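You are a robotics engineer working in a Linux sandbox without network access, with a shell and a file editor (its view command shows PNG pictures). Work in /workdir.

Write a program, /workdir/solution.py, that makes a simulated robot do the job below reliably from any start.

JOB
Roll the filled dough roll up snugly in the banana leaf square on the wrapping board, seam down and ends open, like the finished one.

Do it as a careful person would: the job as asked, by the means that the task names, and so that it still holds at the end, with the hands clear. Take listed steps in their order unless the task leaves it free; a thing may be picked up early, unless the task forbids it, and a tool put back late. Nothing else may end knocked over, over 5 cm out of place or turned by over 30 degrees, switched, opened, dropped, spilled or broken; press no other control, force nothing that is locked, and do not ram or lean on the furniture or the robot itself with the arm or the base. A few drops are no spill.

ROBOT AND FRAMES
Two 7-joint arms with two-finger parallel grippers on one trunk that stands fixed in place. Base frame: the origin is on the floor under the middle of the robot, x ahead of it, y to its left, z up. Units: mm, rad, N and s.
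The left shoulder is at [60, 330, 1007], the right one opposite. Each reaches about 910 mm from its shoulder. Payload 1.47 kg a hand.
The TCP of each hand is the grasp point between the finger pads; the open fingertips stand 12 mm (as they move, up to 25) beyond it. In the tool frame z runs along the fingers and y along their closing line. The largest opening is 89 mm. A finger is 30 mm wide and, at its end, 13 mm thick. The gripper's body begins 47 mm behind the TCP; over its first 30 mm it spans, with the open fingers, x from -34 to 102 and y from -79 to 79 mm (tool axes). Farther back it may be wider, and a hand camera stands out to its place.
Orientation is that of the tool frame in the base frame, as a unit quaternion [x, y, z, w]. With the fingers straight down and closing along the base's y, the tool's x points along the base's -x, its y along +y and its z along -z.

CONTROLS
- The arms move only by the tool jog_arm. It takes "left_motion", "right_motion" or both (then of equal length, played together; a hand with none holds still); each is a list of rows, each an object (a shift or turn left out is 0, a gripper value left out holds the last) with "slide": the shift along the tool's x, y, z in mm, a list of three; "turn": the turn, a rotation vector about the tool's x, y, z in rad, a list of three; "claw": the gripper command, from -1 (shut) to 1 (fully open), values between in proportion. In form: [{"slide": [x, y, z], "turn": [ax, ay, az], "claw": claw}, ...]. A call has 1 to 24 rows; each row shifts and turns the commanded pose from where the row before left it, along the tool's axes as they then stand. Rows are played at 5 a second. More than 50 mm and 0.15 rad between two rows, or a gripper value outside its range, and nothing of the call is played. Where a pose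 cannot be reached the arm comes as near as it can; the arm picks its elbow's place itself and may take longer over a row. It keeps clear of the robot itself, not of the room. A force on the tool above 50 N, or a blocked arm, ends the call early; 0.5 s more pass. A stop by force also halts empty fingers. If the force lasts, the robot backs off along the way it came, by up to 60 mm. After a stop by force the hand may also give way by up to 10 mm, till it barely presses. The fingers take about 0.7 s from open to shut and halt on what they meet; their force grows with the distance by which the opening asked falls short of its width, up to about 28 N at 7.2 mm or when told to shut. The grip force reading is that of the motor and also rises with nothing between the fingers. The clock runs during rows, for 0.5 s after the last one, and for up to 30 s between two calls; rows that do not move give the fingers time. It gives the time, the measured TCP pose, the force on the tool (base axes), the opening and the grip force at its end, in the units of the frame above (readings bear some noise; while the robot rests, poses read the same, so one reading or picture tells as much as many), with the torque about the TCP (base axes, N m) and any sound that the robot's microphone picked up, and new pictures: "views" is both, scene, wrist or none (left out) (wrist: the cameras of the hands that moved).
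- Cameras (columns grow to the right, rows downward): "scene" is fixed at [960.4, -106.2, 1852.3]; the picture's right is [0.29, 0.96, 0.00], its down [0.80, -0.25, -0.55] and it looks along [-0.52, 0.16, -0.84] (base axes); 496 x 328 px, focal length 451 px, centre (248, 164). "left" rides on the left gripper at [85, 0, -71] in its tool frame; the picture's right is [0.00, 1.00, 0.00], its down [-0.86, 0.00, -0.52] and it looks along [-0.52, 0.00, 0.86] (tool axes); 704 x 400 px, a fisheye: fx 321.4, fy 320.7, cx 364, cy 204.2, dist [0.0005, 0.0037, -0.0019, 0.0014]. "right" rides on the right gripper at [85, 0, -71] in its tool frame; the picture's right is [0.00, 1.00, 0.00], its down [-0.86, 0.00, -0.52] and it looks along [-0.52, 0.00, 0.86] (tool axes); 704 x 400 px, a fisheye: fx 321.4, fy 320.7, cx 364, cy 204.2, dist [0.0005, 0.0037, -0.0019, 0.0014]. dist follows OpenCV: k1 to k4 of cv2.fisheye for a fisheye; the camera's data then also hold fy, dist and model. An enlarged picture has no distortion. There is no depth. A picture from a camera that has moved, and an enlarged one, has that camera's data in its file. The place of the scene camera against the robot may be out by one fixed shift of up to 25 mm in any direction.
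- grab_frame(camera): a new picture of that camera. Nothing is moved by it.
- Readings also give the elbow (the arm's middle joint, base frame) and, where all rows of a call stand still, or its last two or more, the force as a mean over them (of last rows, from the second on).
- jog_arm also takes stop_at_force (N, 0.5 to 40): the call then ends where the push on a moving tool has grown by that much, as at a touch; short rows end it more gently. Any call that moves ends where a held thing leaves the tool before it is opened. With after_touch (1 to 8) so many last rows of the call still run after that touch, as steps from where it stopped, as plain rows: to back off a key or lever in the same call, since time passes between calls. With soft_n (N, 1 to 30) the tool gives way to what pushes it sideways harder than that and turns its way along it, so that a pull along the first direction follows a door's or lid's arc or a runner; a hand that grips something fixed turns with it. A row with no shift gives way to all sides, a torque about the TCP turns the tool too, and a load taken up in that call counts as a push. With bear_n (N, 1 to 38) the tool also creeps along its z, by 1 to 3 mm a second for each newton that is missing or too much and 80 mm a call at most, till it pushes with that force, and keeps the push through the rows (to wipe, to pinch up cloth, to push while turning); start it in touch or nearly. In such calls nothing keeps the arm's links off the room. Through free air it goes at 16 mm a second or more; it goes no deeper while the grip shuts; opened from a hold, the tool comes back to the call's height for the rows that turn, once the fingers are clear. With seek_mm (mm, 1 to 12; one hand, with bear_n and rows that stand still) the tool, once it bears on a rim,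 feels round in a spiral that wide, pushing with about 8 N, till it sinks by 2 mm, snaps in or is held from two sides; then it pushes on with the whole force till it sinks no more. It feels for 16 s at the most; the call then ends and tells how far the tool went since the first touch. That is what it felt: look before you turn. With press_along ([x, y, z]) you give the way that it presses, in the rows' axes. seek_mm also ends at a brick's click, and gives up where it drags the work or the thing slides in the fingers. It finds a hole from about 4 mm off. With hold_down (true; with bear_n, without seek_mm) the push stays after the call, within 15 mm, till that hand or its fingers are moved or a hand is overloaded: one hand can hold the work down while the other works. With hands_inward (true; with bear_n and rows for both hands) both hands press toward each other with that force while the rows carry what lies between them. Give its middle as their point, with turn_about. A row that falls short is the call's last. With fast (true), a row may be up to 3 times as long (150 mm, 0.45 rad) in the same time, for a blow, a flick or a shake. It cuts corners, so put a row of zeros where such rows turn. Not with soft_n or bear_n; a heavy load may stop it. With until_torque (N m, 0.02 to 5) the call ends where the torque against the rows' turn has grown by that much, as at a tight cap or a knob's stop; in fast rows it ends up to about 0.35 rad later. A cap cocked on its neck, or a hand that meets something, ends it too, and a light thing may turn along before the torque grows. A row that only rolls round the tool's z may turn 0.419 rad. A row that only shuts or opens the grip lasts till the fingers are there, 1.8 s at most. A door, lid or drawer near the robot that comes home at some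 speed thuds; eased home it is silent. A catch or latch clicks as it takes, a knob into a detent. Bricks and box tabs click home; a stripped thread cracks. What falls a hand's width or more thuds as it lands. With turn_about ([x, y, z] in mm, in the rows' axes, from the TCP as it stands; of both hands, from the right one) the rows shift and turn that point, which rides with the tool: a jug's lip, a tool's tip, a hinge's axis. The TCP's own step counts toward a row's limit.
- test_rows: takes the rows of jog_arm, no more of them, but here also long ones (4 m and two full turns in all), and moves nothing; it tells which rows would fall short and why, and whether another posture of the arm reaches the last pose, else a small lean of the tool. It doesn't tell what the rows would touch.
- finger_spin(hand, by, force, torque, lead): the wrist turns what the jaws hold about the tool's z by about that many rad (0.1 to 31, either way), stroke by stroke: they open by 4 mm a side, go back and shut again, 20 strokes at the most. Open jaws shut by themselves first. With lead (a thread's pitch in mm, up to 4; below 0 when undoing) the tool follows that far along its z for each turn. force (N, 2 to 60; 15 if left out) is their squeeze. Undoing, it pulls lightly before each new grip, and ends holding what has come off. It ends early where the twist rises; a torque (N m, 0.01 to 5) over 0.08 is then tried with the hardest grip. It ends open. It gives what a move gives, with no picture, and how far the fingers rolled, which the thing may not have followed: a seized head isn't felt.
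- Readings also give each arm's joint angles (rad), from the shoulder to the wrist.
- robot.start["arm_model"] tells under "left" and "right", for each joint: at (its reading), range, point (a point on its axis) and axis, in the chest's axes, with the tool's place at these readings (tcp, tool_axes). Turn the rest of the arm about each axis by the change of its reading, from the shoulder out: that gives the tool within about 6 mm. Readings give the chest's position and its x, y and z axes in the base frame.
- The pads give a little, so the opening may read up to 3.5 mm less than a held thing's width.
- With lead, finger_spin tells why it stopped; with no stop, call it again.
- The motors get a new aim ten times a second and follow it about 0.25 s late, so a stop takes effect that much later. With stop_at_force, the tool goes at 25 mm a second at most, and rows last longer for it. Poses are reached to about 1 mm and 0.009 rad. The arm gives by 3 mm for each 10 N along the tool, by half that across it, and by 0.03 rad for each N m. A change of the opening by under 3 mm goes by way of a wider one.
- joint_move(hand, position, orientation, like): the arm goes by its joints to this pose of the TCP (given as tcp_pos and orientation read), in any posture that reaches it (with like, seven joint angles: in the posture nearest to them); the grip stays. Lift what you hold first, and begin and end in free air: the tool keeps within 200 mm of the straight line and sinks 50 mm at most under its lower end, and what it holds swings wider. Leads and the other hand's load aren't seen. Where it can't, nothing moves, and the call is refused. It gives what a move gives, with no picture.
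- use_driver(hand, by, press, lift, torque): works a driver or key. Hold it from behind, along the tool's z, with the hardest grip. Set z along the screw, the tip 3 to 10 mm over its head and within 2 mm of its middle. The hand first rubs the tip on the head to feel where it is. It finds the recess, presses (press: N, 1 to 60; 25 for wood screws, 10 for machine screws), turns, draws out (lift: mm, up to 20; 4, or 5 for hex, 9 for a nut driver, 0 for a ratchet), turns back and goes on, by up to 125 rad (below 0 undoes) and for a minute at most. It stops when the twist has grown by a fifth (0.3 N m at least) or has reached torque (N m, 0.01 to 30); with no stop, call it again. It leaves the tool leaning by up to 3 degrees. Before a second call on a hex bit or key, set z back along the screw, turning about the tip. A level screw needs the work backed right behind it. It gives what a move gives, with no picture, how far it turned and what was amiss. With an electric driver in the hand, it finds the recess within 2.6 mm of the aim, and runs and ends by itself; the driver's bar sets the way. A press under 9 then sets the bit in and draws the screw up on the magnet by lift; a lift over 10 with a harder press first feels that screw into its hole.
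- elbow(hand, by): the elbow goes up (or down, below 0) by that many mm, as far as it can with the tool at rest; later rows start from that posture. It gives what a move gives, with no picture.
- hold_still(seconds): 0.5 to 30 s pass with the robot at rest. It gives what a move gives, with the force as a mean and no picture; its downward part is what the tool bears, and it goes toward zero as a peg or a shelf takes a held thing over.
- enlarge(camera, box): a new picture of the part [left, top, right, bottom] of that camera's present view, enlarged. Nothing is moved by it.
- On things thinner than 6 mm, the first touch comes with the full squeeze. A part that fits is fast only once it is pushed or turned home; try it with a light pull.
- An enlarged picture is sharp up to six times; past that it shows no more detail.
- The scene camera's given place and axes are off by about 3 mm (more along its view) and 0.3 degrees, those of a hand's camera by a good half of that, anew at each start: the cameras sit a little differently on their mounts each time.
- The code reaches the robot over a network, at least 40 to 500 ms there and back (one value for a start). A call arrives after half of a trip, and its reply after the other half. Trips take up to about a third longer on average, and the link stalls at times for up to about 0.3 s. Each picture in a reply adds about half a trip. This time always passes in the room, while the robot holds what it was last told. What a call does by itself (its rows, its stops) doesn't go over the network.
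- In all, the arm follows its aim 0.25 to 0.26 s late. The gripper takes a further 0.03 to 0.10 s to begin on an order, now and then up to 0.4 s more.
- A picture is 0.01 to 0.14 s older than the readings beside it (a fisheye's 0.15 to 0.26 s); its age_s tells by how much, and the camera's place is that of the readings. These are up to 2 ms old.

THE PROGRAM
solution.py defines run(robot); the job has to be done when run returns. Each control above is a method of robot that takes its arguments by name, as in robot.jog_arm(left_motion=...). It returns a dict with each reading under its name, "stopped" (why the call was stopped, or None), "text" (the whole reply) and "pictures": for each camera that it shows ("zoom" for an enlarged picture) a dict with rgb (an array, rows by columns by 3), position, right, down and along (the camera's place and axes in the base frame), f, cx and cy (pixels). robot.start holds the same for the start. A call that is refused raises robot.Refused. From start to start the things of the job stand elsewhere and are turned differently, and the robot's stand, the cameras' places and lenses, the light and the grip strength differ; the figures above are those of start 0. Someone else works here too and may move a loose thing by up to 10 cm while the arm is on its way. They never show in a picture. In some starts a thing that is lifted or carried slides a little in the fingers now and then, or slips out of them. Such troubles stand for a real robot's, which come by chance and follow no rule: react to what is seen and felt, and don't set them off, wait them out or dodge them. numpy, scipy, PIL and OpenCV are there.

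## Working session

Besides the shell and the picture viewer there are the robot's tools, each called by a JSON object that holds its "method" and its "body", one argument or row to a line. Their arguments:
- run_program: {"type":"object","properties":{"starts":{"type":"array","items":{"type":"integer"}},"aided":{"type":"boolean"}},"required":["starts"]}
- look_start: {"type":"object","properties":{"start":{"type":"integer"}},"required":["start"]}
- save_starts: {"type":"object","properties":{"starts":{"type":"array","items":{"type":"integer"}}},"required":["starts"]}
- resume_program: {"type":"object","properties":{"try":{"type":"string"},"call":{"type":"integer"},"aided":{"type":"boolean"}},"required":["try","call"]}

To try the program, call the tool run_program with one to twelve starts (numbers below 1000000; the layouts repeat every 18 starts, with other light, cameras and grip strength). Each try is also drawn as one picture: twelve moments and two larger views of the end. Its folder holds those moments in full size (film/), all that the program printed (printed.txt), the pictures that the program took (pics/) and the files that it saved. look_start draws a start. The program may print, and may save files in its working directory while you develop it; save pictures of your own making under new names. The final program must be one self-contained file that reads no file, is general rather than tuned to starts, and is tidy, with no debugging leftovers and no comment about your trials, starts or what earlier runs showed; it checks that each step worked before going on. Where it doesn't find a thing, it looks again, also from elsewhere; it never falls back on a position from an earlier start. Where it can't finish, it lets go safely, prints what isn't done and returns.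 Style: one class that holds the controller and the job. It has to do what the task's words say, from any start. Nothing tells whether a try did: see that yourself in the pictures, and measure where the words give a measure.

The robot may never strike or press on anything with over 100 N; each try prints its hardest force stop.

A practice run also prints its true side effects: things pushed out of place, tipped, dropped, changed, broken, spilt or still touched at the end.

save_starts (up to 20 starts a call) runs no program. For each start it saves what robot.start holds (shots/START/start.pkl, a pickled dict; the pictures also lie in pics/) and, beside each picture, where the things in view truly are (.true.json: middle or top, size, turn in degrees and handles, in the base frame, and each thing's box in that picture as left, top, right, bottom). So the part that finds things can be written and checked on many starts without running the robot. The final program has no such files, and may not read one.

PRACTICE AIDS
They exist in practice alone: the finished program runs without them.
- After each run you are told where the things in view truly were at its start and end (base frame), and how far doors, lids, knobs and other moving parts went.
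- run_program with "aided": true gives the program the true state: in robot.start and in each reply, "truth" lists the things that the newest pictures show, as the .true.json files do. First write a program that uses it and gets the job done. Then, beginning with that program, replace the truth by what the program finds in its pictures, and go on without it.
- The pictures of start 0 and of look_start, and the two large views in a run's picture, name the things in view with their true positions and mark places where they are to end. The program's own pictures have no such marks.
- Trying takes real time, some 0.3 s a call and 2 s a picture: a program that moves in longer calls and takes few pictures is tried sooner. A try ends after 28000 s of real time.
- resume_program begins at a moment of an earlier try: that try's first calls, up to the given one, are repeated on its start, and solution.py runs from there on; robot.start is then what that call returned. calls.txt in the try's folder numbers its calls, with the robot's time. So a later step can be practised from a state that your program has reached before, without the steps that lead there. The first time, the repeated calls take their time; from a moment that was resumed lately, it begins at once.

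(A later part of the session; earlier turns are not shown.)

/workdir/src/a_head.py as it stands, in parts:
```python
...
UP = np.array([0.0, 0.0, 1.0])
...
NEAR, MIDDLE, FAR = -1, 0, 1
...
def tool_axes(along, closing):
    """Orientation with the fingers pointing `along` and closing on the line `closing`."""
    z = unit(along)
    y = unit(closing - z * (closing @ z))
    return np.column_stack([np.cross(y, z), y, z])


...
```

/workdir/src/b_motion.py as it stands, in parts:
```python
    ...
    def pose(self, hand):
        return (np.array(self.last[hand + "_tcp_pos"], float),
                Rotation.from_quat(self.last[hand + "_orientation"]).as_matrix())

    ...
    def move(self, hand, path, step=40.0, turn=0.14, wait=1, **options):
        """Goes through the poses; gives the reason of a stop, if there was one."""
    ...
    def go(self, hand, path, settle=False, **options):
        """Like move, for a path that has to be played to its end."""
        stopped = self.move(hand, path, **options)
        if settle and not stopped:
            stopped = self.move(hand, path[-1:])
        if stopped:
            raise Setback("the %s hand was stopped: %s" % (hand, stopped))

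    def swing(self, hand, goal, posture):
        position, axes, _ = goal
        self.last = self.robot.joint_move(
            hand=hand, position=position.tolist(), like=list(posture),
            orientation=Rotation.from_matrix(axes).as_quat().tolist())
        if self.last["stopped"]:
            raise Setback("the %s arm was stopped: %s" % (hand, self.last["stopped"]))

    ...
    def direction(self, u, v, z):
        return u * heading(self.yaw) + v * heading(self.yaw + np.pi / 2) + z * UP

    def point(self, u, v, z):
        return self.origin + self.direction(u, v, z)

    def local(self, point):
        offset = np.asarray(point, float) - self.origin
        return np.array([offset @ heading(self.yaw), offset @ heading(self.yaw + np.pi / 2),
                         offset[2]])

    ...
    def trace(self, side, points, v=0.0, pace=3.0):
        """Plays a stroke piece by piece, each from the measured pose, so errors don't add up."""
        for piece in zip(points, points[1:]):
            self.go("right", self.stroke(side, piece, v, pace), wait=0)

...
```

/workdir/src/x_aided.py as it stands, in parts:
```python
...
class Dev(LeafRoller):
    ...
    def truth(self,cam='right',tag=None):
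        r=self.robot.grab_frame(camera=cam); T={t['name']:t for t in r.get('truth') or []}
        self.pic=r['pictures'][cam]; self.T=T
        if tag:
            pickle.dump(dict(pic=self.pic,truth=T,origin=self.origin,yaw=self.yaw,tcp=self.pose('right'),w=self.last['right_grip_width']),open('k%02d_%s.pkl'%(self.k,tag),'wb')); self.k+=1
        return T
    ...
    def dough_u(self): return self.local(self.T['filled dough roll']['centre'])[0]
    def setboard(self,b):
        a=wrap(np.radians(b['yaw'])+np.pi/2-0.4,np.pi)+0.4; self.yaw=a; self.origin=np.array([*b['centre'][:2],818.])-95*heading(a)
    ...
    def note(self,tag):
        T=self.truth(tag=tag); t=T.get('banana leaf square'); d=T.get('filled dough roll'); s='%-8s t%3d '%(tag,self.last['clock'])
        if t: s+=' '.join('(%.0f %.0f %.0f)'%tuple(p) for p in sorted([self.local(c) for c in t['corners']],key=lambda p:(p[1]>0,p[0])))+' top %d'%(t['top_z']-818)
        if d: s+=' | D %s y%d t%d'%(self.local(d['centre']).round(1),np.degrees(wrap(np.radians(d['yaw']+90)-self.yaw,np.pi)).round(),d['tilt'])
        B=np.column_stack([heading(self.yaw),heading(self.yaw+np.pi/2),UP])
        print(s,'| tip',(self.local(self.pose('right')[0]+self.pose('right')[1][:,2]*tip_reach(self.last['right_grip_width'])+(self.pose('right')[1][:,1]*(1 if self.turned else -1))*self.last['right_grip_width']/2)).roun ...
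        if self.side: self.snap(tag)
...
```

View /workdir/start0/pics/000_scene.png

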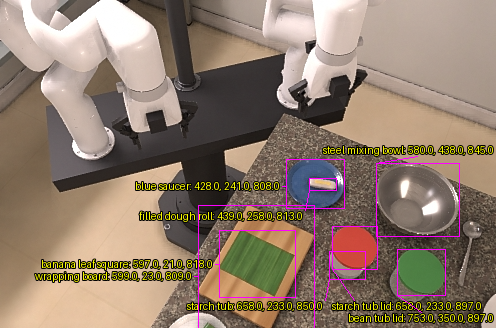

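```bash
cd /workdir; cat runs/040_start3/printed.txt | cut -c1-220; echo; cat runs/040_start6/printed.txt | cut -c1-220; cat sm2.py; cat km.py; ls runs/040_start3
```

```text
survey leaf [18.4 -1.5  0. ] 1.0 dough [76.6  0.3  9. ] 0
survey leaf [-20.   -1.2   0. ] 0.4 dough [38.4 -0.4  9. ] -1
clamped  t 66 (23 -60 31) (131 -62 0) (22 55 47) (133 54 0) top 50 | D [39.8 -2.9 10. ] y1 t6 | tip [25.7 -0.6  5.3] w 25.7 Fz 0.5 0.1
turned   t 79 (-25 -55 -3) (87 -59 48) (-21 60 -2) (87 56 32) top 50 | D [71.7  1.5 13. ] y0 t18 | tip [59.9 -0.6  6. ] w 24.3 Fz -0.2 0.0
opened   t 82 (-28 -57 -5) (90 -59 41) (-26 58 -4) (89 56 45) top 45 | D [70.3  1.6  9. ] y2 t6 | tip [18.8 -0.7  5.4] w 69.5 Fz 0.1 0.3
kept     t102 (-28 -57 -5) (83 -58 6) (-26 58 -4) (85 57 4) top 33 | D [70.3  1.6  9. ] y2 t5 | tip [-3.2 -9.3 61.2] w 69.5 Fz -0.1 -0.4
over     t122 (52 -58 10) (90 -55 73) (50 57 13) (85 57 4) top 79 | D [70.3  1.6  9. ] y2 t5 | tip [59.7 -0.1 25.2] w 79.5 Fz 0.7 0.2
on       t125 (56 -58 6) (108 -54 65) (51 57 8) (88 57 7) top 78 | D [70.3  1.6  9. ] y2 t5 | tip [68.3  0.4 24.4] w 79.5 Fz 0.6 0.4
let      t135 (52 -58 11) (121 -58 11) (49 57 5) (121 57 12) top 26 | D [70.3  1.6  9. ] y2 t5 | tip [68.2  0.4 24.3] w 79.5 Fz 0.0 0.1
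shut     t140 (51 -58 8) (122 -58 3) (50 57 6) (123 57 6) top 20 | D [70.3  1.6  9. ] y2 t5 | tip [73.7 -2.9 21. ] w 1.3 Fz -0.6 0.4
handed   t145 (51 -58 9) (122 -59 7) (50 57 6) (121 57 9) top 22 | D [70.3  1.6  9. ] y2 t5 | tip [37.4  0.5 23.7] w 40.4 Fz 0.2 0.8
low      t148 (51 -58 9) (122 -59 8) (50 57 6) (121 57 10) top 23 | D [70.3  1.6  9. ] y2 t5 | tip [37.7 -0.6  6.8] w 40.4 Fz 0.0 -0.2
squashed t152 (54 -57 14) (122 -59 2) (54 58 8) (123 59 4) top 21 | D [70.3  1.6  9. ] y1 t5 | tip [54.4 -0.   7.1] w 27.4 Fz 0.3 -0.2
wiped    t156 (56 -57 8) (127 -56 0) (55 58 9) (126 59 2) top 19 | D [70.3  1.6  9. ] y1 t5 | tip [55.8 -0.   5.7] w 33.8 Fz 1.2 -0.3
round    t161 (58 -56 11) (127 -55 1) (57 58 11) (126 60 1) top 21 | D [71.7  1.5  9. ] y0 t0 | tip [57.1  1.6  5.4] w 31.6 Fz 0.1 0.4
gripped  t164 (57 -58 11) (121 -61 0) (57 57 11) (124 54 0) top 22 | D [70.2  0.2 10. ] y1 t2 | tip [56.8  0.1  6.2] w 26.7 Fz -0.5 0.1
hanging  t178 (96 -64 2) (122 -53 24) (76 49 0) (111 62 33) top 63 | D [99.9 -0.4 43. ] y2 t39 | tip [94.2 -0.7 30.5] w 26.7 Fz -0.3 -0.2
trailing t183 (66 -65 1) (110 -54 15) (53 49 1) (102 61 13) top 44 | D [92.8 -1.7 24. ] y1 t33 | tip [85.4 -1.3 12.9] w 26.7 Fz -0.2 0.8
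down     t189 (48 -65 4) (105 -43 21) (27 48 2) (90 63 5) top 23 | D [69.5  0.9 11. ] y0 t2 | tip [56.8  0.7  8.4] w 26.3 Fz 1.3 -0.1
end      t195 (56 -72 2) (113 -44 23) (14 35 1) (87 62 7) top 25 | D [75.1 -3.5  9. ] y7 t4 | tip [48.7 -0.4 70.9] w 46.0 Fz -0.2 0.9

survey leaf [16.8 -0.3  0. ] 0.1 dough [75.2  0.7  9. ] 2
survey leaf [-19.6  -1.2   0. ] -0.2 dough [39.1 -1.2  9. ] 1
clamped  t 68 (24 -57 25) (129 -61 0) (23 59 48) (132 54 0) top 50 | D [39.8  0.7  9. ] y0 t0 | tip [26.3  0.1  5.2] w 25.8 Fz 2.4 -0.3
   hold? True 22 25.1 9.2 stopped in row 3 (right hand): the held thing left the tool; the commanded pose is now the measured one t 79.6
turned   t 82 (-19 -59 -1) (90 -60 24) (-17 57 0) (90 54 25) top 50 | D [71.7  1.1  9. ] y1 t1 | tip [59.5  0.3  5.9] w 25.1 Fz 1.4 -1.0
opened   t 84 (-20 -59 -1) (96 -61 46) (-17 57 -1) (91 53 51) top 51 | D [71.7  1.1  9. ] y1 t4 | tip [17.3 -0.1  5.2] w 70.3 Fz -0.9 0.6
kept     t103 (-21 -57 -1) (84 -61 8) (-17 57 0) (88 54 5) top 27 | D [71.   0.4  9. ] y0 t1 | tip [-1.7 -7.9 60.6] w 70.3 Fz 0.3 0.4
over     t123 (47 -61 7) (84 -61 53) (47 54 7) (88 54 4) top 65 | D [71.7  1.1  9. ] y1 t1 | tip [62.1  0.5 24.5] w 79.8 Fz 0.6 0.7
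on       t126 (48 -61 4) (98 -62 35) (48 55 9) (87 56 4) top 62 | D [70.9  1.8  9. ] y-3 t2 | tip [68.7 -1.6 22.2] w 79.8 Fz -0.1 -0.4
let      t135 (48 -61 11) (100 -62 16) (48 55 9) (103 52 13) top 21 | D [70.9  1.8  9. ] y-3 t2 | tip [68.7 -0.8 22.8] w 79.8 Fz 0.1 0.3
shut     t141 (48 -61 5) (101 -57 15) (42 55 9) (94 59 15) top 21 | D [70.9  1.8  9. ] y-3 t1 | tip [75.3  1.3 21.3] w 1.1 Fz 1.4 0.0
handed   t145 (35 -60 13) (89 -59 7) (27 55 12) (87 55 5) top 50 | D [70.9  1.8  9. ] y-3 t1 | tip [37.2 -0.6 23.7] w 40.0 Fz -0.3 -0.4
low      t148 (25 -59 3) (86 -59 11) (24 55 4) (85 56 5) top 37 | D [68.8  2.4  9. ] y-4 t6 | tip [38.  -1.1  7. ] w 40.0 Fz -0.2 -0.2
squashed t152 (33 -60 2) (94 -57 6) (28 54 7) (87 58 5) top 35 | D [73.7  3.3  9. ] y-1 t6 | tip [58.2  0.7  6.7] w 27.1 Fz -0.6 -0.1
wiped    t156 (35 -63 5) (97 -58 9) (27 52 6) (86 56 5) top 39 | D [75.2  2.   9. ] y0 t10 | tip [58.7  0.4  5.7] w 32.1 Fz 0.0 0.0
round    t161 (41 -62 14) (100 -57 3) (33 54 15) (85 57 4) top 40 | D [72.3  3.3  9. ] y0 t10 | tip [58.3  0.7  5.4] w 30.6 Fz 1.7 -0.1
gripped  t163 (41 -62 15) (101 -55 12) (34 54 10) (82 57 8) top 50 | D [71.6  2.5 10. ] y0 t8 | tip [58.4 -0.2  6.1] w 26.6 Fz 0.8 0.3
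hanging  t177 (64 -52 63) (139 -52 61) (79 61 48) (131 63 57) top 76 | D [99.4 -2.8 45. ] y2 t48 | tip [95.7 -0.1 31.7] w 26.4 Fz -0.2 -0.7
trailing t181 (58 -52 48) (130 -52 37) (73 61 32) (125 64 32) top 52 | D [90.9 -1.7 24. ] y2 t41 | tip [84.5  0.6 11.8] w 26.4 Fz 0.3 0.1
down     t188 (63 -59 14) (110 -53 9) (42 52 5) (107 63 8) top 50 | D [71.8 -3.1 11. ] y0 t9 | tip [58.4  0.5  7.4] w 26.6 Fz -0.4 0.0
end      t193 (64 -59 13) (122 -52 11) (44 53 9) (107 63 10) top 47 | D [73.2 -3.1  9. ] y-1 t2 | tip [48.4 -0.1 70. ] w 46.4 Fz -0.2 0.6
import glob,sys
from PIL import Image,ImageDraw
fs=sorted(glob.glob('/workdir/runs/'+sys.argv[1]+'/'+(sys.argv[2] if len(sys.argv)>2 else 's[0-9]*.png'))); cols=int(sys.argv[3]) if len(sys.argv)>3 else 5; w=1600//cols
ims=[]
for f in fs:
    i=Image.open(f).convert('RGB'); i=i.crop((0,int(i.height*.1),i.width,int(i.height*.8))); i=i.resize((w,int(i.height*w/i.width))); ImageDraw.Draw(i).text((3,3),f.split('runs/')[1][:-4],fill=(255,0,255)); ims.append(i)
M=Image.new('RGB',(w*cols,ims[0].height*((len(ims)+cols-1)//cols)))
for k,i in enumerate(ims): M.paste(i,((k%cols)*w,(k//cols)*ims[0].height))
M.save('/workdir/m.png')
import sys,glob,pickle,os
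from PIL import Image,ImageDraw
run=sys.argv[1]; pat=sys.argv[2] if len(sys.argv)>2 else 'k*.pkl'; cols=int(sys.argv[3]) if len(sys.argv)>3 else 3; w=int(sys.argv[4]) if len(sys.argv)>4 else 520
fs=sorted(sum([glob.glob(r+'/'+p) for r in glob.glob(run) for p in pat.split(',')],[])); ims=[]
for f in fs:
    i=Image.fromarray(pickle.load(open(f,'rb'))['pic']['rgb']); i=i.resize((w,int(i.height*w/i.width)),Image.LANCZOS); ImageDraw.Draw(i).text((3,3),f.split('runs/')[-1][:-4],fill=(255,0,255)); ims.append(i)
h=max(i.height for i in ims); rows=(len(ims)+cols-1)//cols
M=Image.new('RGB',(w*cols,h*rows))
for k,i in enumerate(ims): M.paste(i,((k%cols)*w,(k//cols)*h))
M.save('/workdir/m.png'); print(len(ims))
calls.txt
film
film.png
k00_survey.pkl
k01_dough.pkl
k02_dough.pkl
k03_carry.pkl
k04_survey.pkl
k05_survey.pkl
k06_clamped.pkl
k07_turned.pkl
k08_opened.pkl
k09_kept.pkl
k10_over.pkl
k11_on.pkl
k12_let.pkl
k13_shut.pkl
k14_handed.pkl
k15_low.pkl
k16_squashed.pkl
k17_wiped.pkl
k18_round.pkl
k19_gripped.pkl
k20_hanging.pkl
k21_trailing.pkl
k22_down.pkl
k23_end.pkl
pics
printed.txt
s13_let.png
s14_shut.png
s15_handed.png
s16_low.png
s17_squashed.png
s18_wiped.png
s19_round.png
s20_gripped.png
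s21_hanging.png
s22_trailing.png
s23_down.png
s24_end.png
solution.py
```

View /workdir/m.png

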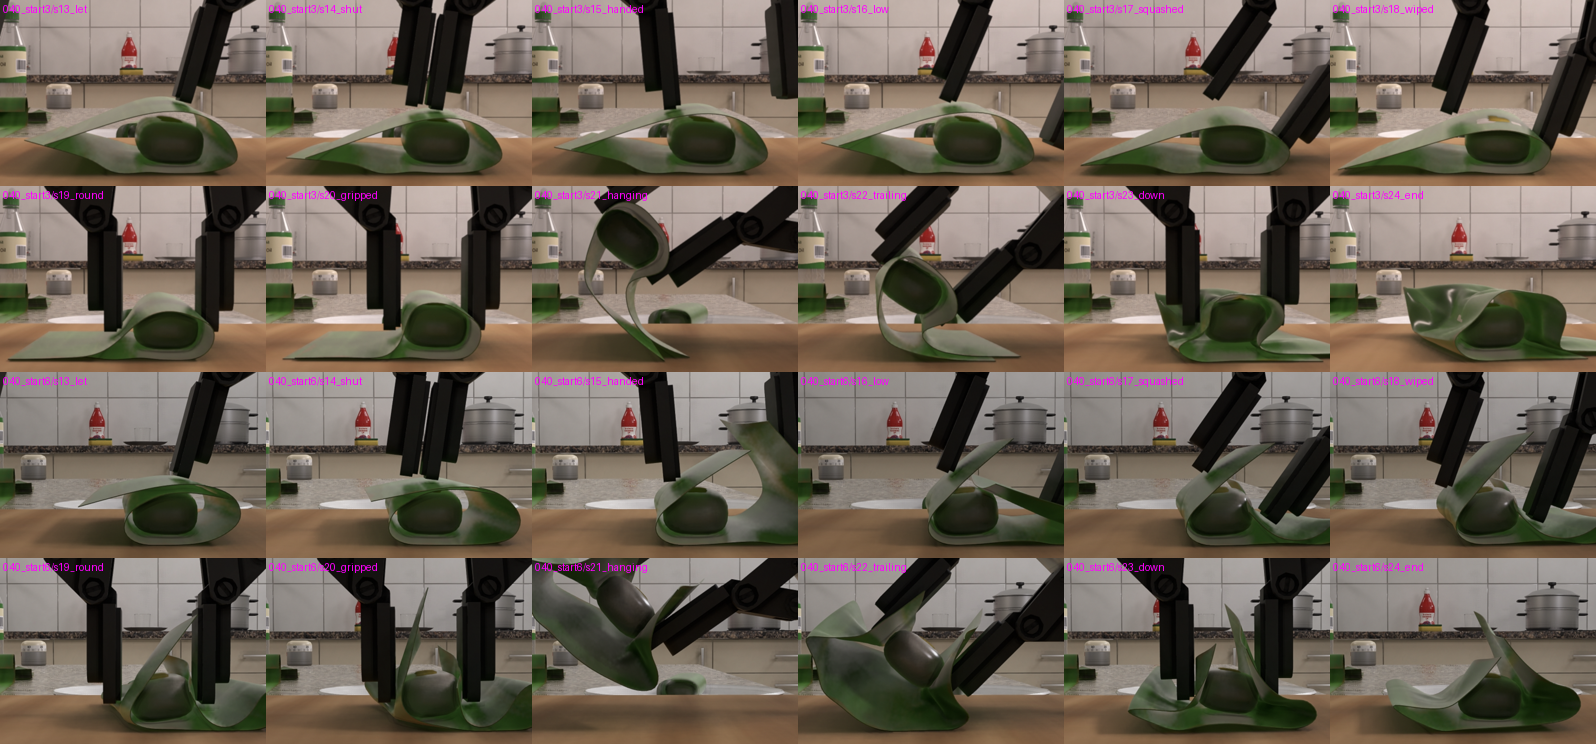

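```bash
cd /workdir; grep -il -E "crease|plast|curl" *.py runs/*/solution.py 2>/dev/null | head; for f in e{1..23}.py; do echo "== $f: $(grep -o -E "(note|snap|show|rep|st)\('[a-zA-Z0-9_ %]+'" $f | sed "s/.*('//;s/'//" | tr '\n' ' ' | cut -c1-150)"; done; ls runs | head -40 | tr '\n' ' '; cat shots/0/pics/000_scene.true.json | python3 -c "
import json,sys
d=json.load(sys.stdin)
for t in (d if isinstance(d,list) else d.get('things',d)):
    if 'leaf' in t['name'] or 'roll' in t['name']: print(t)"
```

```text
== e1.py: 
== e2.py: start over down lift open away 
== e3.py: start touch w%d up up rel 
== e4.py: start ready p%d 
== e5.py: 
== e6.py: press drag 
== e7.py: 
== e8.py: 
== e9.py: 
== e10.py: 
== e11.py: 
== e12.py: 
== e13.py: left 
== e14.py: left 
== e15.py: 
== e16.py: 
== e17.py: 
== e18.py: 
== e19.py: 
== e20.py: 
== e21.py: 
== e22.py: turned pin free 
== e23.py: 
002_start8 003_start8 004_start17 005_start17 006_start17 007_start17 008_start17 009_start17 010_start17 011_start8 012_start8 013_start17 014_start8 015_start17 016_start17 017_start17 018_start17 019_start17 020_start17 021_start17 022_start17 023_start17 024_start17 025_start17 026_start17 027_start17 028_start17 029_start17 030_start17 031_start17 032_start17 033_start17 034_start0 034_start8 035_start0 035_start8 036_start8 037_start0 037_start10 038_start10 {'name': 'banana leaf square', 'centre': [597.0, 21.0, 818.0], 'corners': [[503.0, 8.0, 818.0], [585.0, -73.0, 818.0], [690.0, 34.0, 818.0], [609.0, 115.0, 818.0]], 'top_z': 818.0, 'box': [219, 230, 295, 297]}
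{'name': 'filled dough roll', 'centre': [439.0, 258.0, 813.0], 'size': [72.0, 26.0, 17.0], 'yaw': -118.0, 'tilt': 3, 'foot_top_z': [804.0, 823.0], 'box': [309, 178, 336, 190]}
```

```bash
cd /workdir; cat runs/040_start6/calls.txt | cut -c1-110 | awk 'NR%1==0' | sed -n '1,140p'
```

```text
1 3.0 s jog_arm
2 5.4 s jog_arm
3 5.5 s grab_frame
4 8.7 s jog_arm
5 8.8 s grab_frame
6 13.1 s jog_arm
7 13.3 s grab_frame
8 15.0 s jog_arm
9 16.1 s jog_arm
10 17.7 s jog_arm
11 19.1 s jog_arm
12 20.8 s jog_arm
13 23.2 s jog_arm
14 25.7 s jog_arm
15 25.8 s grab_frame
16 27.4 s jog_arm
17 29.0 s jog_arm
18 30.3 s jog_arm
19 31.7 s jog_arm
20 33.2 s jog_arm
21 33.3 s grab_frame
22 36.6 s jog_arm
23 38.1 s jog_arm
24 39.1 s jog_arm
25 41.7 s jog_arm
26 44.6 s jog_arm
27 46.4 s jog_arm
28 49.9 s jog_arm
29 50.0 s grab_frame
30 52.8 s jog_arm
31 54.4 s jog_arm
32 55.5 s jog_arm
33 57.9 s jog_arm
34 59.8 s jog_arm
35 61.2 s jog_arm
36 63.3 s jog_arm
37 65.1 s jog_arm
38 66.8 s jog_arm
39 68.1 s jog_arm
40 68.3 s grab_frame
41 69.9 s jog_arm
42 71.2 s jog_arm
43 73.6 s jog_arm
44 76.1 s jog_arm
45 78.5 s jog_arm
46 79.6 s jog_arm
47 81.0 s jog_arm
48 82.1 s jog_arm
49 82.2 s grab_frame
50 84.8 s jog_arm
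51 84.9 s grab_frame
52 86.8 s jog_arm
53 88.1 s jog_arm
54 89.5 s jog_arm
55 90.8 s jog_arm
56 92.4 s jog_arm
57 96.3 s joint_move
58 99.0 s jog_arm
59 100.0 s jog_arm
60 102.0 s jog_arm
61 103.7 s jog_arm
62 103.8 s grab_frame
63 105.2 s jog_arm
64 105.3 s test_rows
65 107.6 s jog_arm
66 109.2 s jog_arm
67 110.3 s jog_arm
68 112.7 s jog_arm
69 114.6 s jog_arm
70 117.2 s jog_arm
71 119.2 s jog_arm
72 120.9 s jog_arm
73 122.3 s jog_arm
74 123.4 s jog_arm
75 123.5 s grab_frame
76 125.5 s jog_arm
77 126.9 s jog_arm
78 127.0 s grab_frame
79 129.8 s jog_arm
80 131.2 s jog_arm
81 133.3 s joint_move
82 135.5 s jog_arm
83 135.7 s grab_frame
84 135.9 s grab_frame
85 136.2 s enlarge
86 137.8 s jog_arm
87 141.5 s jog_arm
88 141.7 s grab_frame
89 141.9 s enlarge
90 143.7 s jog_arm
91 145.7 s jog_arm
92 145.9 s grab_frame
93 146.1 s enlarge
94 148.9 s jog_arm
95 149.1 s grab_frame
96 149.3 s enlarge
97 152.4 s jog_arm
98 152.5 s grab_frame
99 152.8 s enlarge
100 155.0 s jog_arm
101 156.9 s jog_arm
102 157.1 s grab_frame
103 157.3 s enlarge
104 159.4 s jog_arm
105 161.2 s jog_arm
106 161.3 s grab_frame
107 161.5 s enlarge
108 163.2 s jog_arm
109 163.3 s grab_frame
110 163.5 s enlarge
111 165.6 s jog_arm
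112 167.4 s jog_arm
113 170.0 s jog_arm
114 172.5 s jog_arm
115 174.9 s jog_arm
116 177.8 s jog_arm
117 177.9 s grab_frame
118 178.1 s enlarge
119 180.2 s jog_arm
120 181.8 s jog_arm
121 182.0 s grab_frame
122 182.2 s enlarge
123 184.6 s jog_arm
124 186.3 s jog_arm
125 187.5 s jog_arm
126 188.5 s jog_arm
127 188.7 s grab_frame
128 188.9 s enlarge
129 191.1 s jog_arm
130 193.5 s jog_arm
131 193.7 s grab_frame
132 193.9 s enlarge
```

View /workdir/runs/040_start6/film.png

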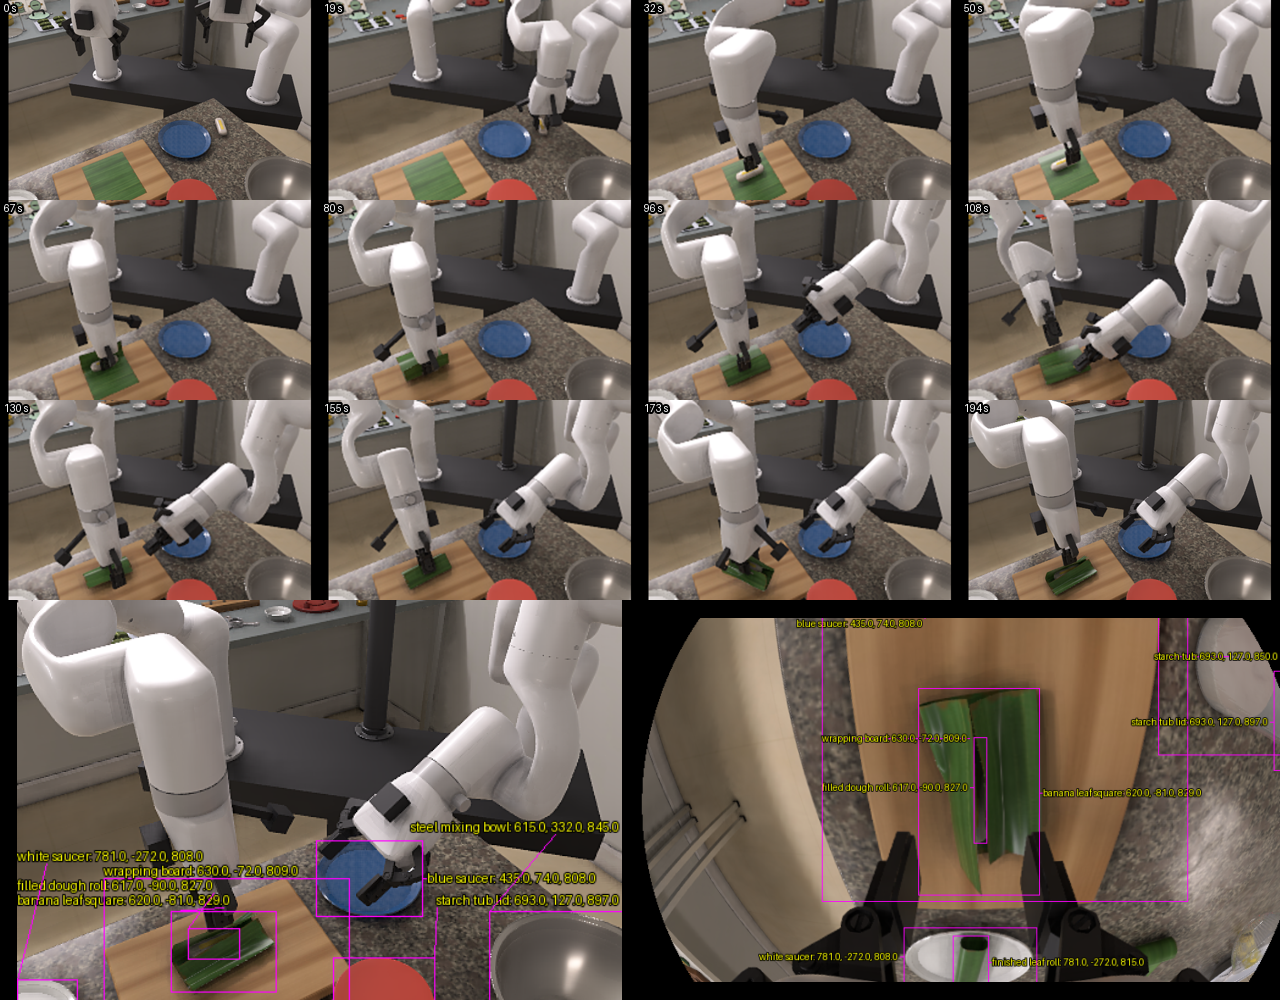

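View /workdir/runs/040_start6/s24_end.png

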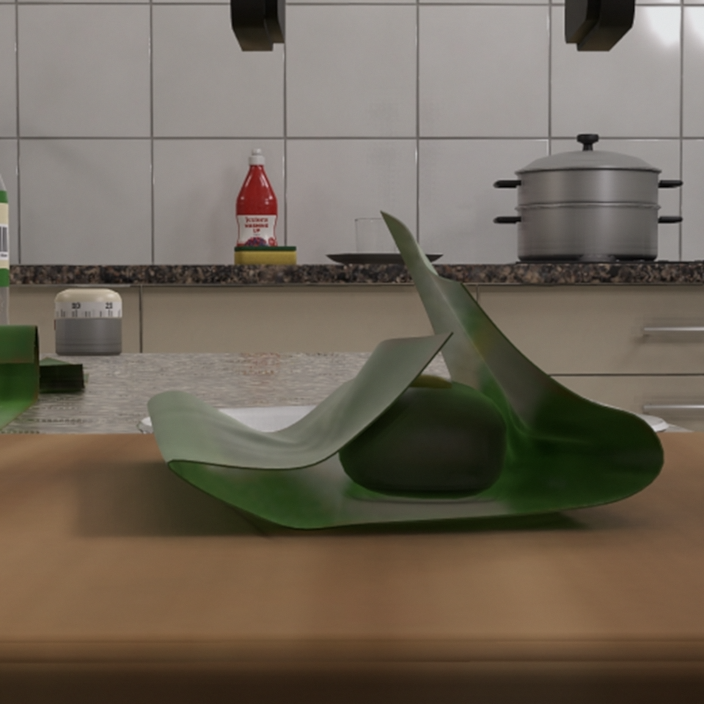

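```bash
cd /workdir; mkdir -p xp; cat > exp.sh <<'E'
#!/bin/sh
cd /workdir; cat src/a_head.py src/b_motion.py src/d_job.py src/x_aided.py xp/base.py xp/$1.py > solution.py; python3 -m py_compile solution.py
E
chmod +x exp.sh
cat > xp/base.py <<'E'

def resume(robot,turned,side=True):
    d=Dev(robot); T=d.truth(); d.setboard(T['wrapping board'])
    d.origin=d.point(0,d.local(T['filled dough roll']['centre'])[1],0)
    d.turned=turned; d.spin=d.yaw-np.pi*turned; d.rest_posture=robot.start['left_joint angles']
    if side:
        R=tool_axes(d.direction(0,-np.cos(.6),-np.sin(.6)),d.direction(1,0,0)); p=d.point(85,290,30)-R@np.array([85,0,-71.])
        if np.linalg.norm(d.pose('left')[0]-p)>5:
            d.swing('left',(p+UP*100,R,0),(0.134,-0.492,0.185,2.883,-1.185,-0.487,-2.215)); d.go('left',[(p,R,89)],step=25,wait=3)
        d.side=True; d.eye=robot.grab_frame(camera='left')['pictures']['left']
    return d,d.dough_u()
E
cat > xp/x1.py <<'E'
def run(robot):
    d,c=resume(robot,True); F=d.finger
    d.note('begin')
    d.go('right',[F(FAR,c+45,8,0,80),F(FAR,c+70,30,0,80)],step=6); d.note('free0')
    d.go('right',[F(FAR,c+70,5,0,40)],step=10)
    d.note('beh')
    d.trace(FAR,[(c+70,5,0,40),(c+19,6,0,70),(c+17,19,0,70),(c+11,22,0,70),(c+3,20,0,70),(c-5,18.5,0,70),(c-14,17,0,70)]); d.note('fold')
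    robot.hold_still(seconds=10)
    d.go('right',[F(FAR,c-14,80,0,70)],step=8); d.note('free1')
    robot.hold_still(seconds=15); d.note('free1b')
E
./exp.sh x1
```

```text
(no output)
```

{"method": "resume_program", "body": {
  "try": "040_start6",
  "call": 50,
  "aided": true
}}

```text
start 6: the program ran to its end; ended at 140 s after 27 calls; force stops 0; side effects: none; picture: runs/041_start6/film.png
truly, at the start (base frame, mm): banana leaf square middle [628.0, -74.0, 818.0]; filled dough roll middle [356.0, 176.0, 808.0], turned -162.0 degrees; blue saucer middle [435.0, 74.0, 808.0], turned 135.0 degrees; wrapping board middle [630.0, -72.0, 809.0], turned -47.0 degrees; starch tub lid middle [693.0, 127.0, 897.0], turned 135.0 degrees; steel mixing bowl middle [615.0, 332.0, 845.0], turned 135.0 degrees; starch tub middle [693.0, 127.0, 850.0], turned 135.0 degrees; finished leaf roll middle [781.0, -272.0, 815.0], turned -53.0 degrees; white saucer middle [781.0, -272.0, 808.0], turned 135.0 degrees
truly, at the end (base frame, mm): banana leaf square middle [562.0, -142.0, 816.0]; filled dough roll middle [570.0, -135.0, 827.0], turned 135.0 degrees; blue saucer middle [435.0, 74.0, 808.0], turned 135.0 degrees; wrapping board middle [630.0, -72.0, 809.0], turned -47.0 degrees; starch tub lid middle [693.0, 127.0, 897.0], turned 135.0 degrees; starch tub middle [693.0, 127.0, 850.0], turned 135.0 degrees; finished leaf roll middle [781.0, -272.0, 815.0], turned -53.0 degrees; white saucer middle [781.0, -272.0, 808.0], turned 135.0 degrees; steel mixing bowl middle [615.0, 332.0, 845.0], turned 135.0 degrees; bean tub lid middle [788.0, 244.0, 897.0], turned 135.0 degrees; bean tub middle [788.0, 244.0, 850.0], turned 135.0 degrees
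begin    t 90 (-6 -53 0) (108 -60 47) (2 62 0) (109 54 51) top 51 | D [85.9  0.   9. ] y0 t9 | tip [34.1  2.   5.8] w 70.0 Fz 0.7 1.2
free0    t 94 (-6 -53 0) (133 -61 31) (2 62 0) (131 53 40) top 40 | D [85.9  0.   9. ] y0 t9 | tip [75.6  0.4 30.7] w 80.4 Fz -0.3 1.1
beh      t 97 (-6 -53 0) (142 -62 9) (2 62 0) (149 53 8) top 9 | D [85.9  0.   9. ] y0 t9 | tip [116.4   0.2   5.7] w 40.5 Fz -0.7 -1.0
fold     t109 (-76 -56 -23) (69 -61 14) (-72 59 -20) (66 54 28) top 28 | D [ 8.2 -1.3  9. ] y2 t6 | tip [ 2.3 -0.7 17.7] w 70.2 Fz 0.3 0.3
free1    t123 (-76 -56 -23) (69 -61 14) (-72 59 -20) (66 54 28) top 28 | D [ 8.2 -1.3  9. ] y2 t6 | tip [ 1.7 -0.5 79.2] w 70.2 Fz -0.2 0.0
free1b   t123 (-76 -56 -23) (69 -61 14) (-72 59 -20) (66 54 28) top 28 | D [ 8.2 -1.3  9. ] y2 t6 | tip [ 1.7 -0.5 79.2] w 70.2 Fz -0.2 0.0
```

```bash
cd /workdir; python3 sm2.py '041*' 's*.png' 3
```

```text
(no output)
```

View /workdir/m.png

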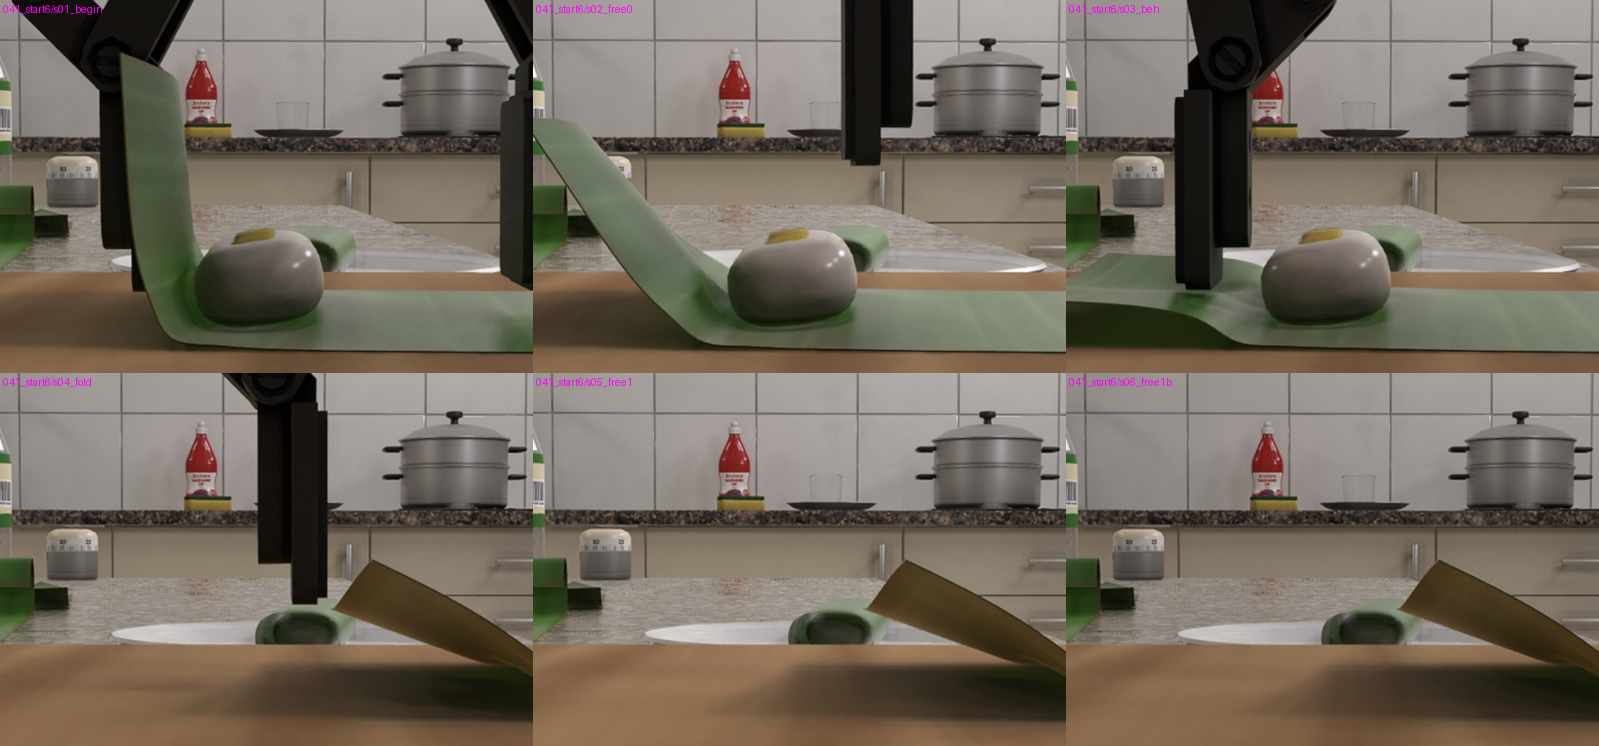

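```bash
cd /workdir; cat > xp/x2.py <<'E'
def run(robot):
    d,c=resume(robot,True); F=d.finger
    d.trace(FAR,[(c+18,6,0,70),(c+15,6,0,70),(c+15,17,0,70),(c+11,20,0,70),(c+3,19,0,70),(c-5,18.5,0,70),(c-14,17,0,70)]); d.note('fold')
    d.go('right',[F(FAR,c-5,30,0,70),F(FAR,c+35,60,0,70)],step=5); d.note('free1')
    d.last=robot.hold_still(seconds=15); d.note('free1b')
    d.go('right',[F(FAR,c+45,30,0,85)],step=8)
    c=d.dough_u()
    d.trace(FAR,[(c+45,30,0,85),(c+18,25,0,70),(c+3,21,0,70)])
    d.move('right',[F(FAR,c+3,12,0,70)],step=1,stop_at_force=4); d.note('press')
    d.last=robot.hold_still(seconds=10)
    d.go('right',[F(FAR,c+3,30,0,70),F(FAR,c+35,60,0,70)],step=5); d.note('free2')
E
./exp.sh x2
```

```text
(no output)
```

{"method": "resume_program", "body": {
  "try": "040_start6",
  "call": 50,
  "aided": true
}}

```text
start 6: the program ran to its end; ended at 145 s after 28 calls; force stops 0; side effects: none; picture: runs/042_start6/film.png
truly, at the start (base frame, mm): banana leaf square middle [628.0, -74.0, 818.0]; filled dough roll middle [356.0, 176.0, 808.0], turned -162.0 degrees; blue saucer middle [435.0, 74.0, 808.0], turned 135.0 degrees; wrapping board middle [630.0, -72.0, 809.0], turned -47.0 degrees; starch tub lid middle [693.0, 127.0, 897.0], turned 135.0 degrees; steel mixing bowl middle [615.0, 332.0, 845.0], turned 135.0 degrees; starch tub middle [693.0, 127.0, 850.0], turned 135.0 degrees; finished leaf roll middle [781.0, -272.0, 815.0], turned -53.0 degrees; white saucer middle [781.0, -272.0, 808.0], turned 135.0 degrees
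truly, at the end (base frame, mm): banana leaf square middle [604.0, -100.0, 826.0]; filled dough roll middle [623.0, -85.0, 827.0], turned 132.0 degrees; wrapping board middle [630.0, -72.0, 809.0], turned -47.0 degrees; blue saucer middle [435.0, 74.0, 808.0], turned 135.0 degrees; starch tub lid middle [693.0, 127.0, 897.0], turned 135.0 degrees; starch tub middle [693.0, 127.0, 850.0], turned 135.0 degrees; finished leaf roll middle [781.0, -272.0, 815.0], turned -53.0 degrees; white saucer middle [781.0, -272.0, 808.0], turned 135.0 degrees; steel mixing bowl middle [615.0, 332.0, 845.0], turned 135.0 degrees; bean tub lid middle [788.0, 244.0, 897.0], turned 135.0 degrees; bean tub middle [788.0, 244.0, 850.0], turned 135.0 degrees
fold     t 98 (-6 -52 0) (96 -59 10) (1 63 0) (100 56 6) top 21 | D [83.1 -0.1  9. ] y0 t8 | tip [ 2.5  0.6 17.3] w 70.0 Fz 0.0 0.1
free1    t103 (-6 -53 0) (113 -60 45) (1 63 0) (122 54 45) top 46 | D [83.1 -0.1  9. ] y0 t8 | tip [49.2 -1.1 58.8] w 70.0 Fz -0.7 0.2
free1b   t119 (-6 -53 0) (113 -60 45) (1 63 0) (122 55 44) top 45 | D [83.1 -0.1  9. ] y0 t8 | tip [49.2 -1.1 58.8] w 70.0 Fz 0.0 0.2
press    t129 (-12 -51 0) (93 -58 4) (-3 64 0) (100 55 6) top 30 | D [81.7 -0.1  9. ] y-1 t9 | tip [15.7 -0.4 14.3] w 70.5 Fz 2.3 0.1
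free2    t144 (-12 -51 0) (92 -59 5) (-3 64 0) (102 55 5) top 45 | D [81.  -0.9  9. ] y-1 t8 | tip [47.6 -0.  59. ] w 70.5 Fz 0.4 -1.1
```

```bash
cd /workdir; python3 sm2.py '042*' 's*.png' 3
```

```text
(no output)
```

View /workdir/m.png

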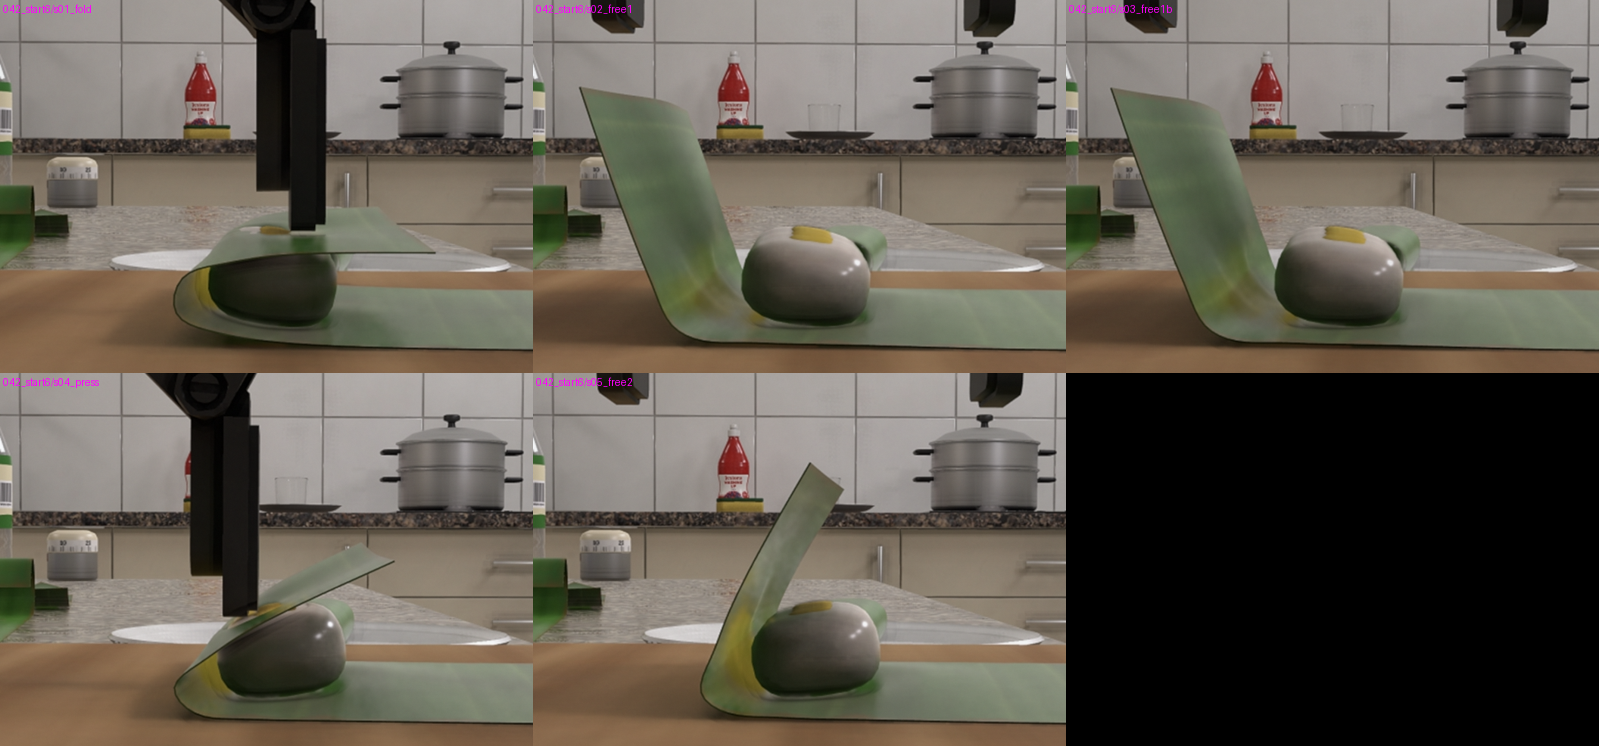

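```bash
cd /workdir; cat > xp/x3.py <<'E'
def run(robot):
    d,c=resume(robot,True); F=d.finger
    d.trace(FAR,[(c+18,6,0,70),(c+15,6,0,70),(c+15,17,0,70),(c+11,20,0,70),(c+3,19,0,70),(c-5,18.5,0,70),(c-14,17,0,70)]); d.note('fold')
    d.last=robot.hold_still(seconds=30); d.note('fold30')
    d.go('right',[F(FAR,c-5,30,0,70),F(FAR,c+35,60,0,70)],step=5); d.note('free1')
    d.go('right',[F(FAR,c+45,30,0,85)],step=8)
    c=d.dough_u()
    d.trace(FAR,[(c+45,30,0,85),(c+18,25,0,70),(c+3,21,0,70)])
    d.move('right',[F(FAR,c+3,12,0,70)],step=1,stop_at_force=4)
    d.go('right',[F(FAR,c+3,30,0,70),F(FAR,c+35,60,0,70)],step=5); d.note('free2')
E
./exp.sh x3
```

```text
(no output)
```

{"method": "resume_program", "body": {
  "try": "040_start6",
  "call": 50,
  "aided": true
}}

```text
start 6: the program ran to its end; ended at 149 s after 25 calls; force stops 0; side effects: none; picture: runs/043_start6/film.png
truly, at the start (base frame, mm): banana leaf square middle [628.0, -74.0, 818.0]; filled dough roll middle [356.0, 176.0, 808.0], turned -162.0 degrees; blue saucer middle [435.0, 74.0, 808.0], turned 135.0 degrees; wrapping board middle [630.0, -72.0, 809.0], turned -47.0 degrees; starch tub lid middle [693.0, 127.0, 897.0], turned 135.0 degrees; steel mixing bowl middle [615.0, 332.0, 845.0], turned 135.0 degrees; starch tub middle [693.0, 127.0, 850.0], turned 135.0 degrees; finished leaf roll middle [781.0, -272.0, 815.0], turned -53.0 degrees; white saucer middle [781.0, -272.0, 808.0], turned 135.0 degrees
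truly, at the end (base frame, mm): banana leaf square middle [605.0, -99.0, 827.0]; filled dough roll middle [623.0, -84.0, 827.0], turned 132.0 degrees; wrapping board middle [630.0, -72.0, 809.0], turned -47.0 degrees; blue saucer middle [435.0, 74.0, 808.0], turned 135.0 degrees; starch tub lid middle [693.0, 127.0, 897.0], turned 135.0 degrees; starch tub middle [693.0, 127.0, 850.0], turned 135.0 degrees; finished leaf roll middle [781.0, -272.0, 815.0], turned -53.0 degrees; white saucer middle [781.0, -272.0, 808.0], turned 135.0 degrees; steel mixing bowl middle [615.0, 332.0, 845.0], turned 135.0 degrees; bean tub lid middle [788.0, 244.0, 897.0], turned 135.0 degrees; bean tub middle [788.0, 244.0, 850.0], turned 135.0 degrees
fold     t 98 (-6 -52 0) (96 -59 9) (1 63 0) (100 56 6) top 18 | D [83.1 -0.1  9. ] y0 t7 | tip [ 3.2  0.3 16.6] w 70.0 Fz 0.4 -0.1
fold30   t130 (-6 -52 0) (96 -59 9) (1 63 0) (100 56 6) top 18 | D [83.1 -0.1  9. ] y0 t8 | tip [ 3.   0.3 16.6] w 70.0 Fz 0.4 0.0
free1    t135 (-6 -52 0) (96 -59 8) (1 63 0) (104 56 9) top 43 | D [83.1 -0.1  9. ] y0 t7 | tip [49.6 -1.  58.9] w 70.0 Fz -0.3 -0.4
free2    t148 (-12 -51 0) (92 -59 5) (-3 63 0) (102 55 5) top 45 | D [81.7 -0.1  9. ] y-1 t8 | tip [47.5  0.3 59.5] w 70.0 Fz -0.2 0.0
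```

```bash
cd /workdir; python3 sm2.py '043*' 's*.png' 4
```

```text
(no output)
```

View /workdir/m.png

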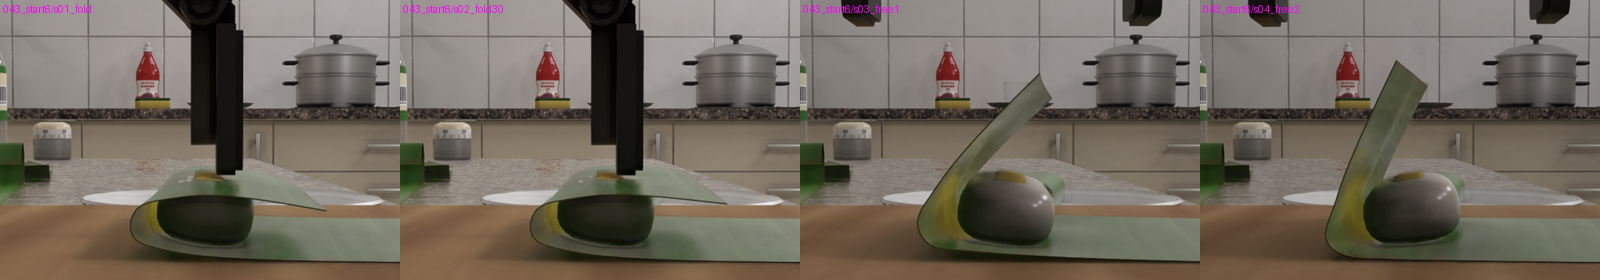

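```bash
cd /workdir; cat > xp/x4.py <<'E'
def run(robot):
    d,c=resume(robot,True); F=d.finger
    d.trace(FAR,[(c+18,6,0,70),(c+15,6,0,70),(c+15,17,0,70),(c+11,20,0,70),(c+3,19,0,70),(c-5,18.5,0,70),(c-14,17,0,70)])
    for k in range(2):
        for i in range(2): d.last=robot.hold_still(seconds=30)
        d.note('fold')
        d.go('right',[F(FAR,c-5,30,0,70),F(FAR,c+35,60,0,70)],step=5); d.note('free1')
        d.trace(FAR,[(c+35,60,0,70),(c-5,30,0,70),(c-5,18.5,0,70),(c-14,17,0,70),(c-22,12,0,70)])
    for i in range(2): d.last=robot.hold_still(seconds=30)
    d.note('fold')
    d.go('right',[F(FAR,c-22,30,0,70),F(FAR,c+35,60,0,70)],step=5); d.note('free1')
    d.last=robot.hold_still(seconds=30); d.note('later')
E
./exp.sh x4
```

```text
(no output)
```

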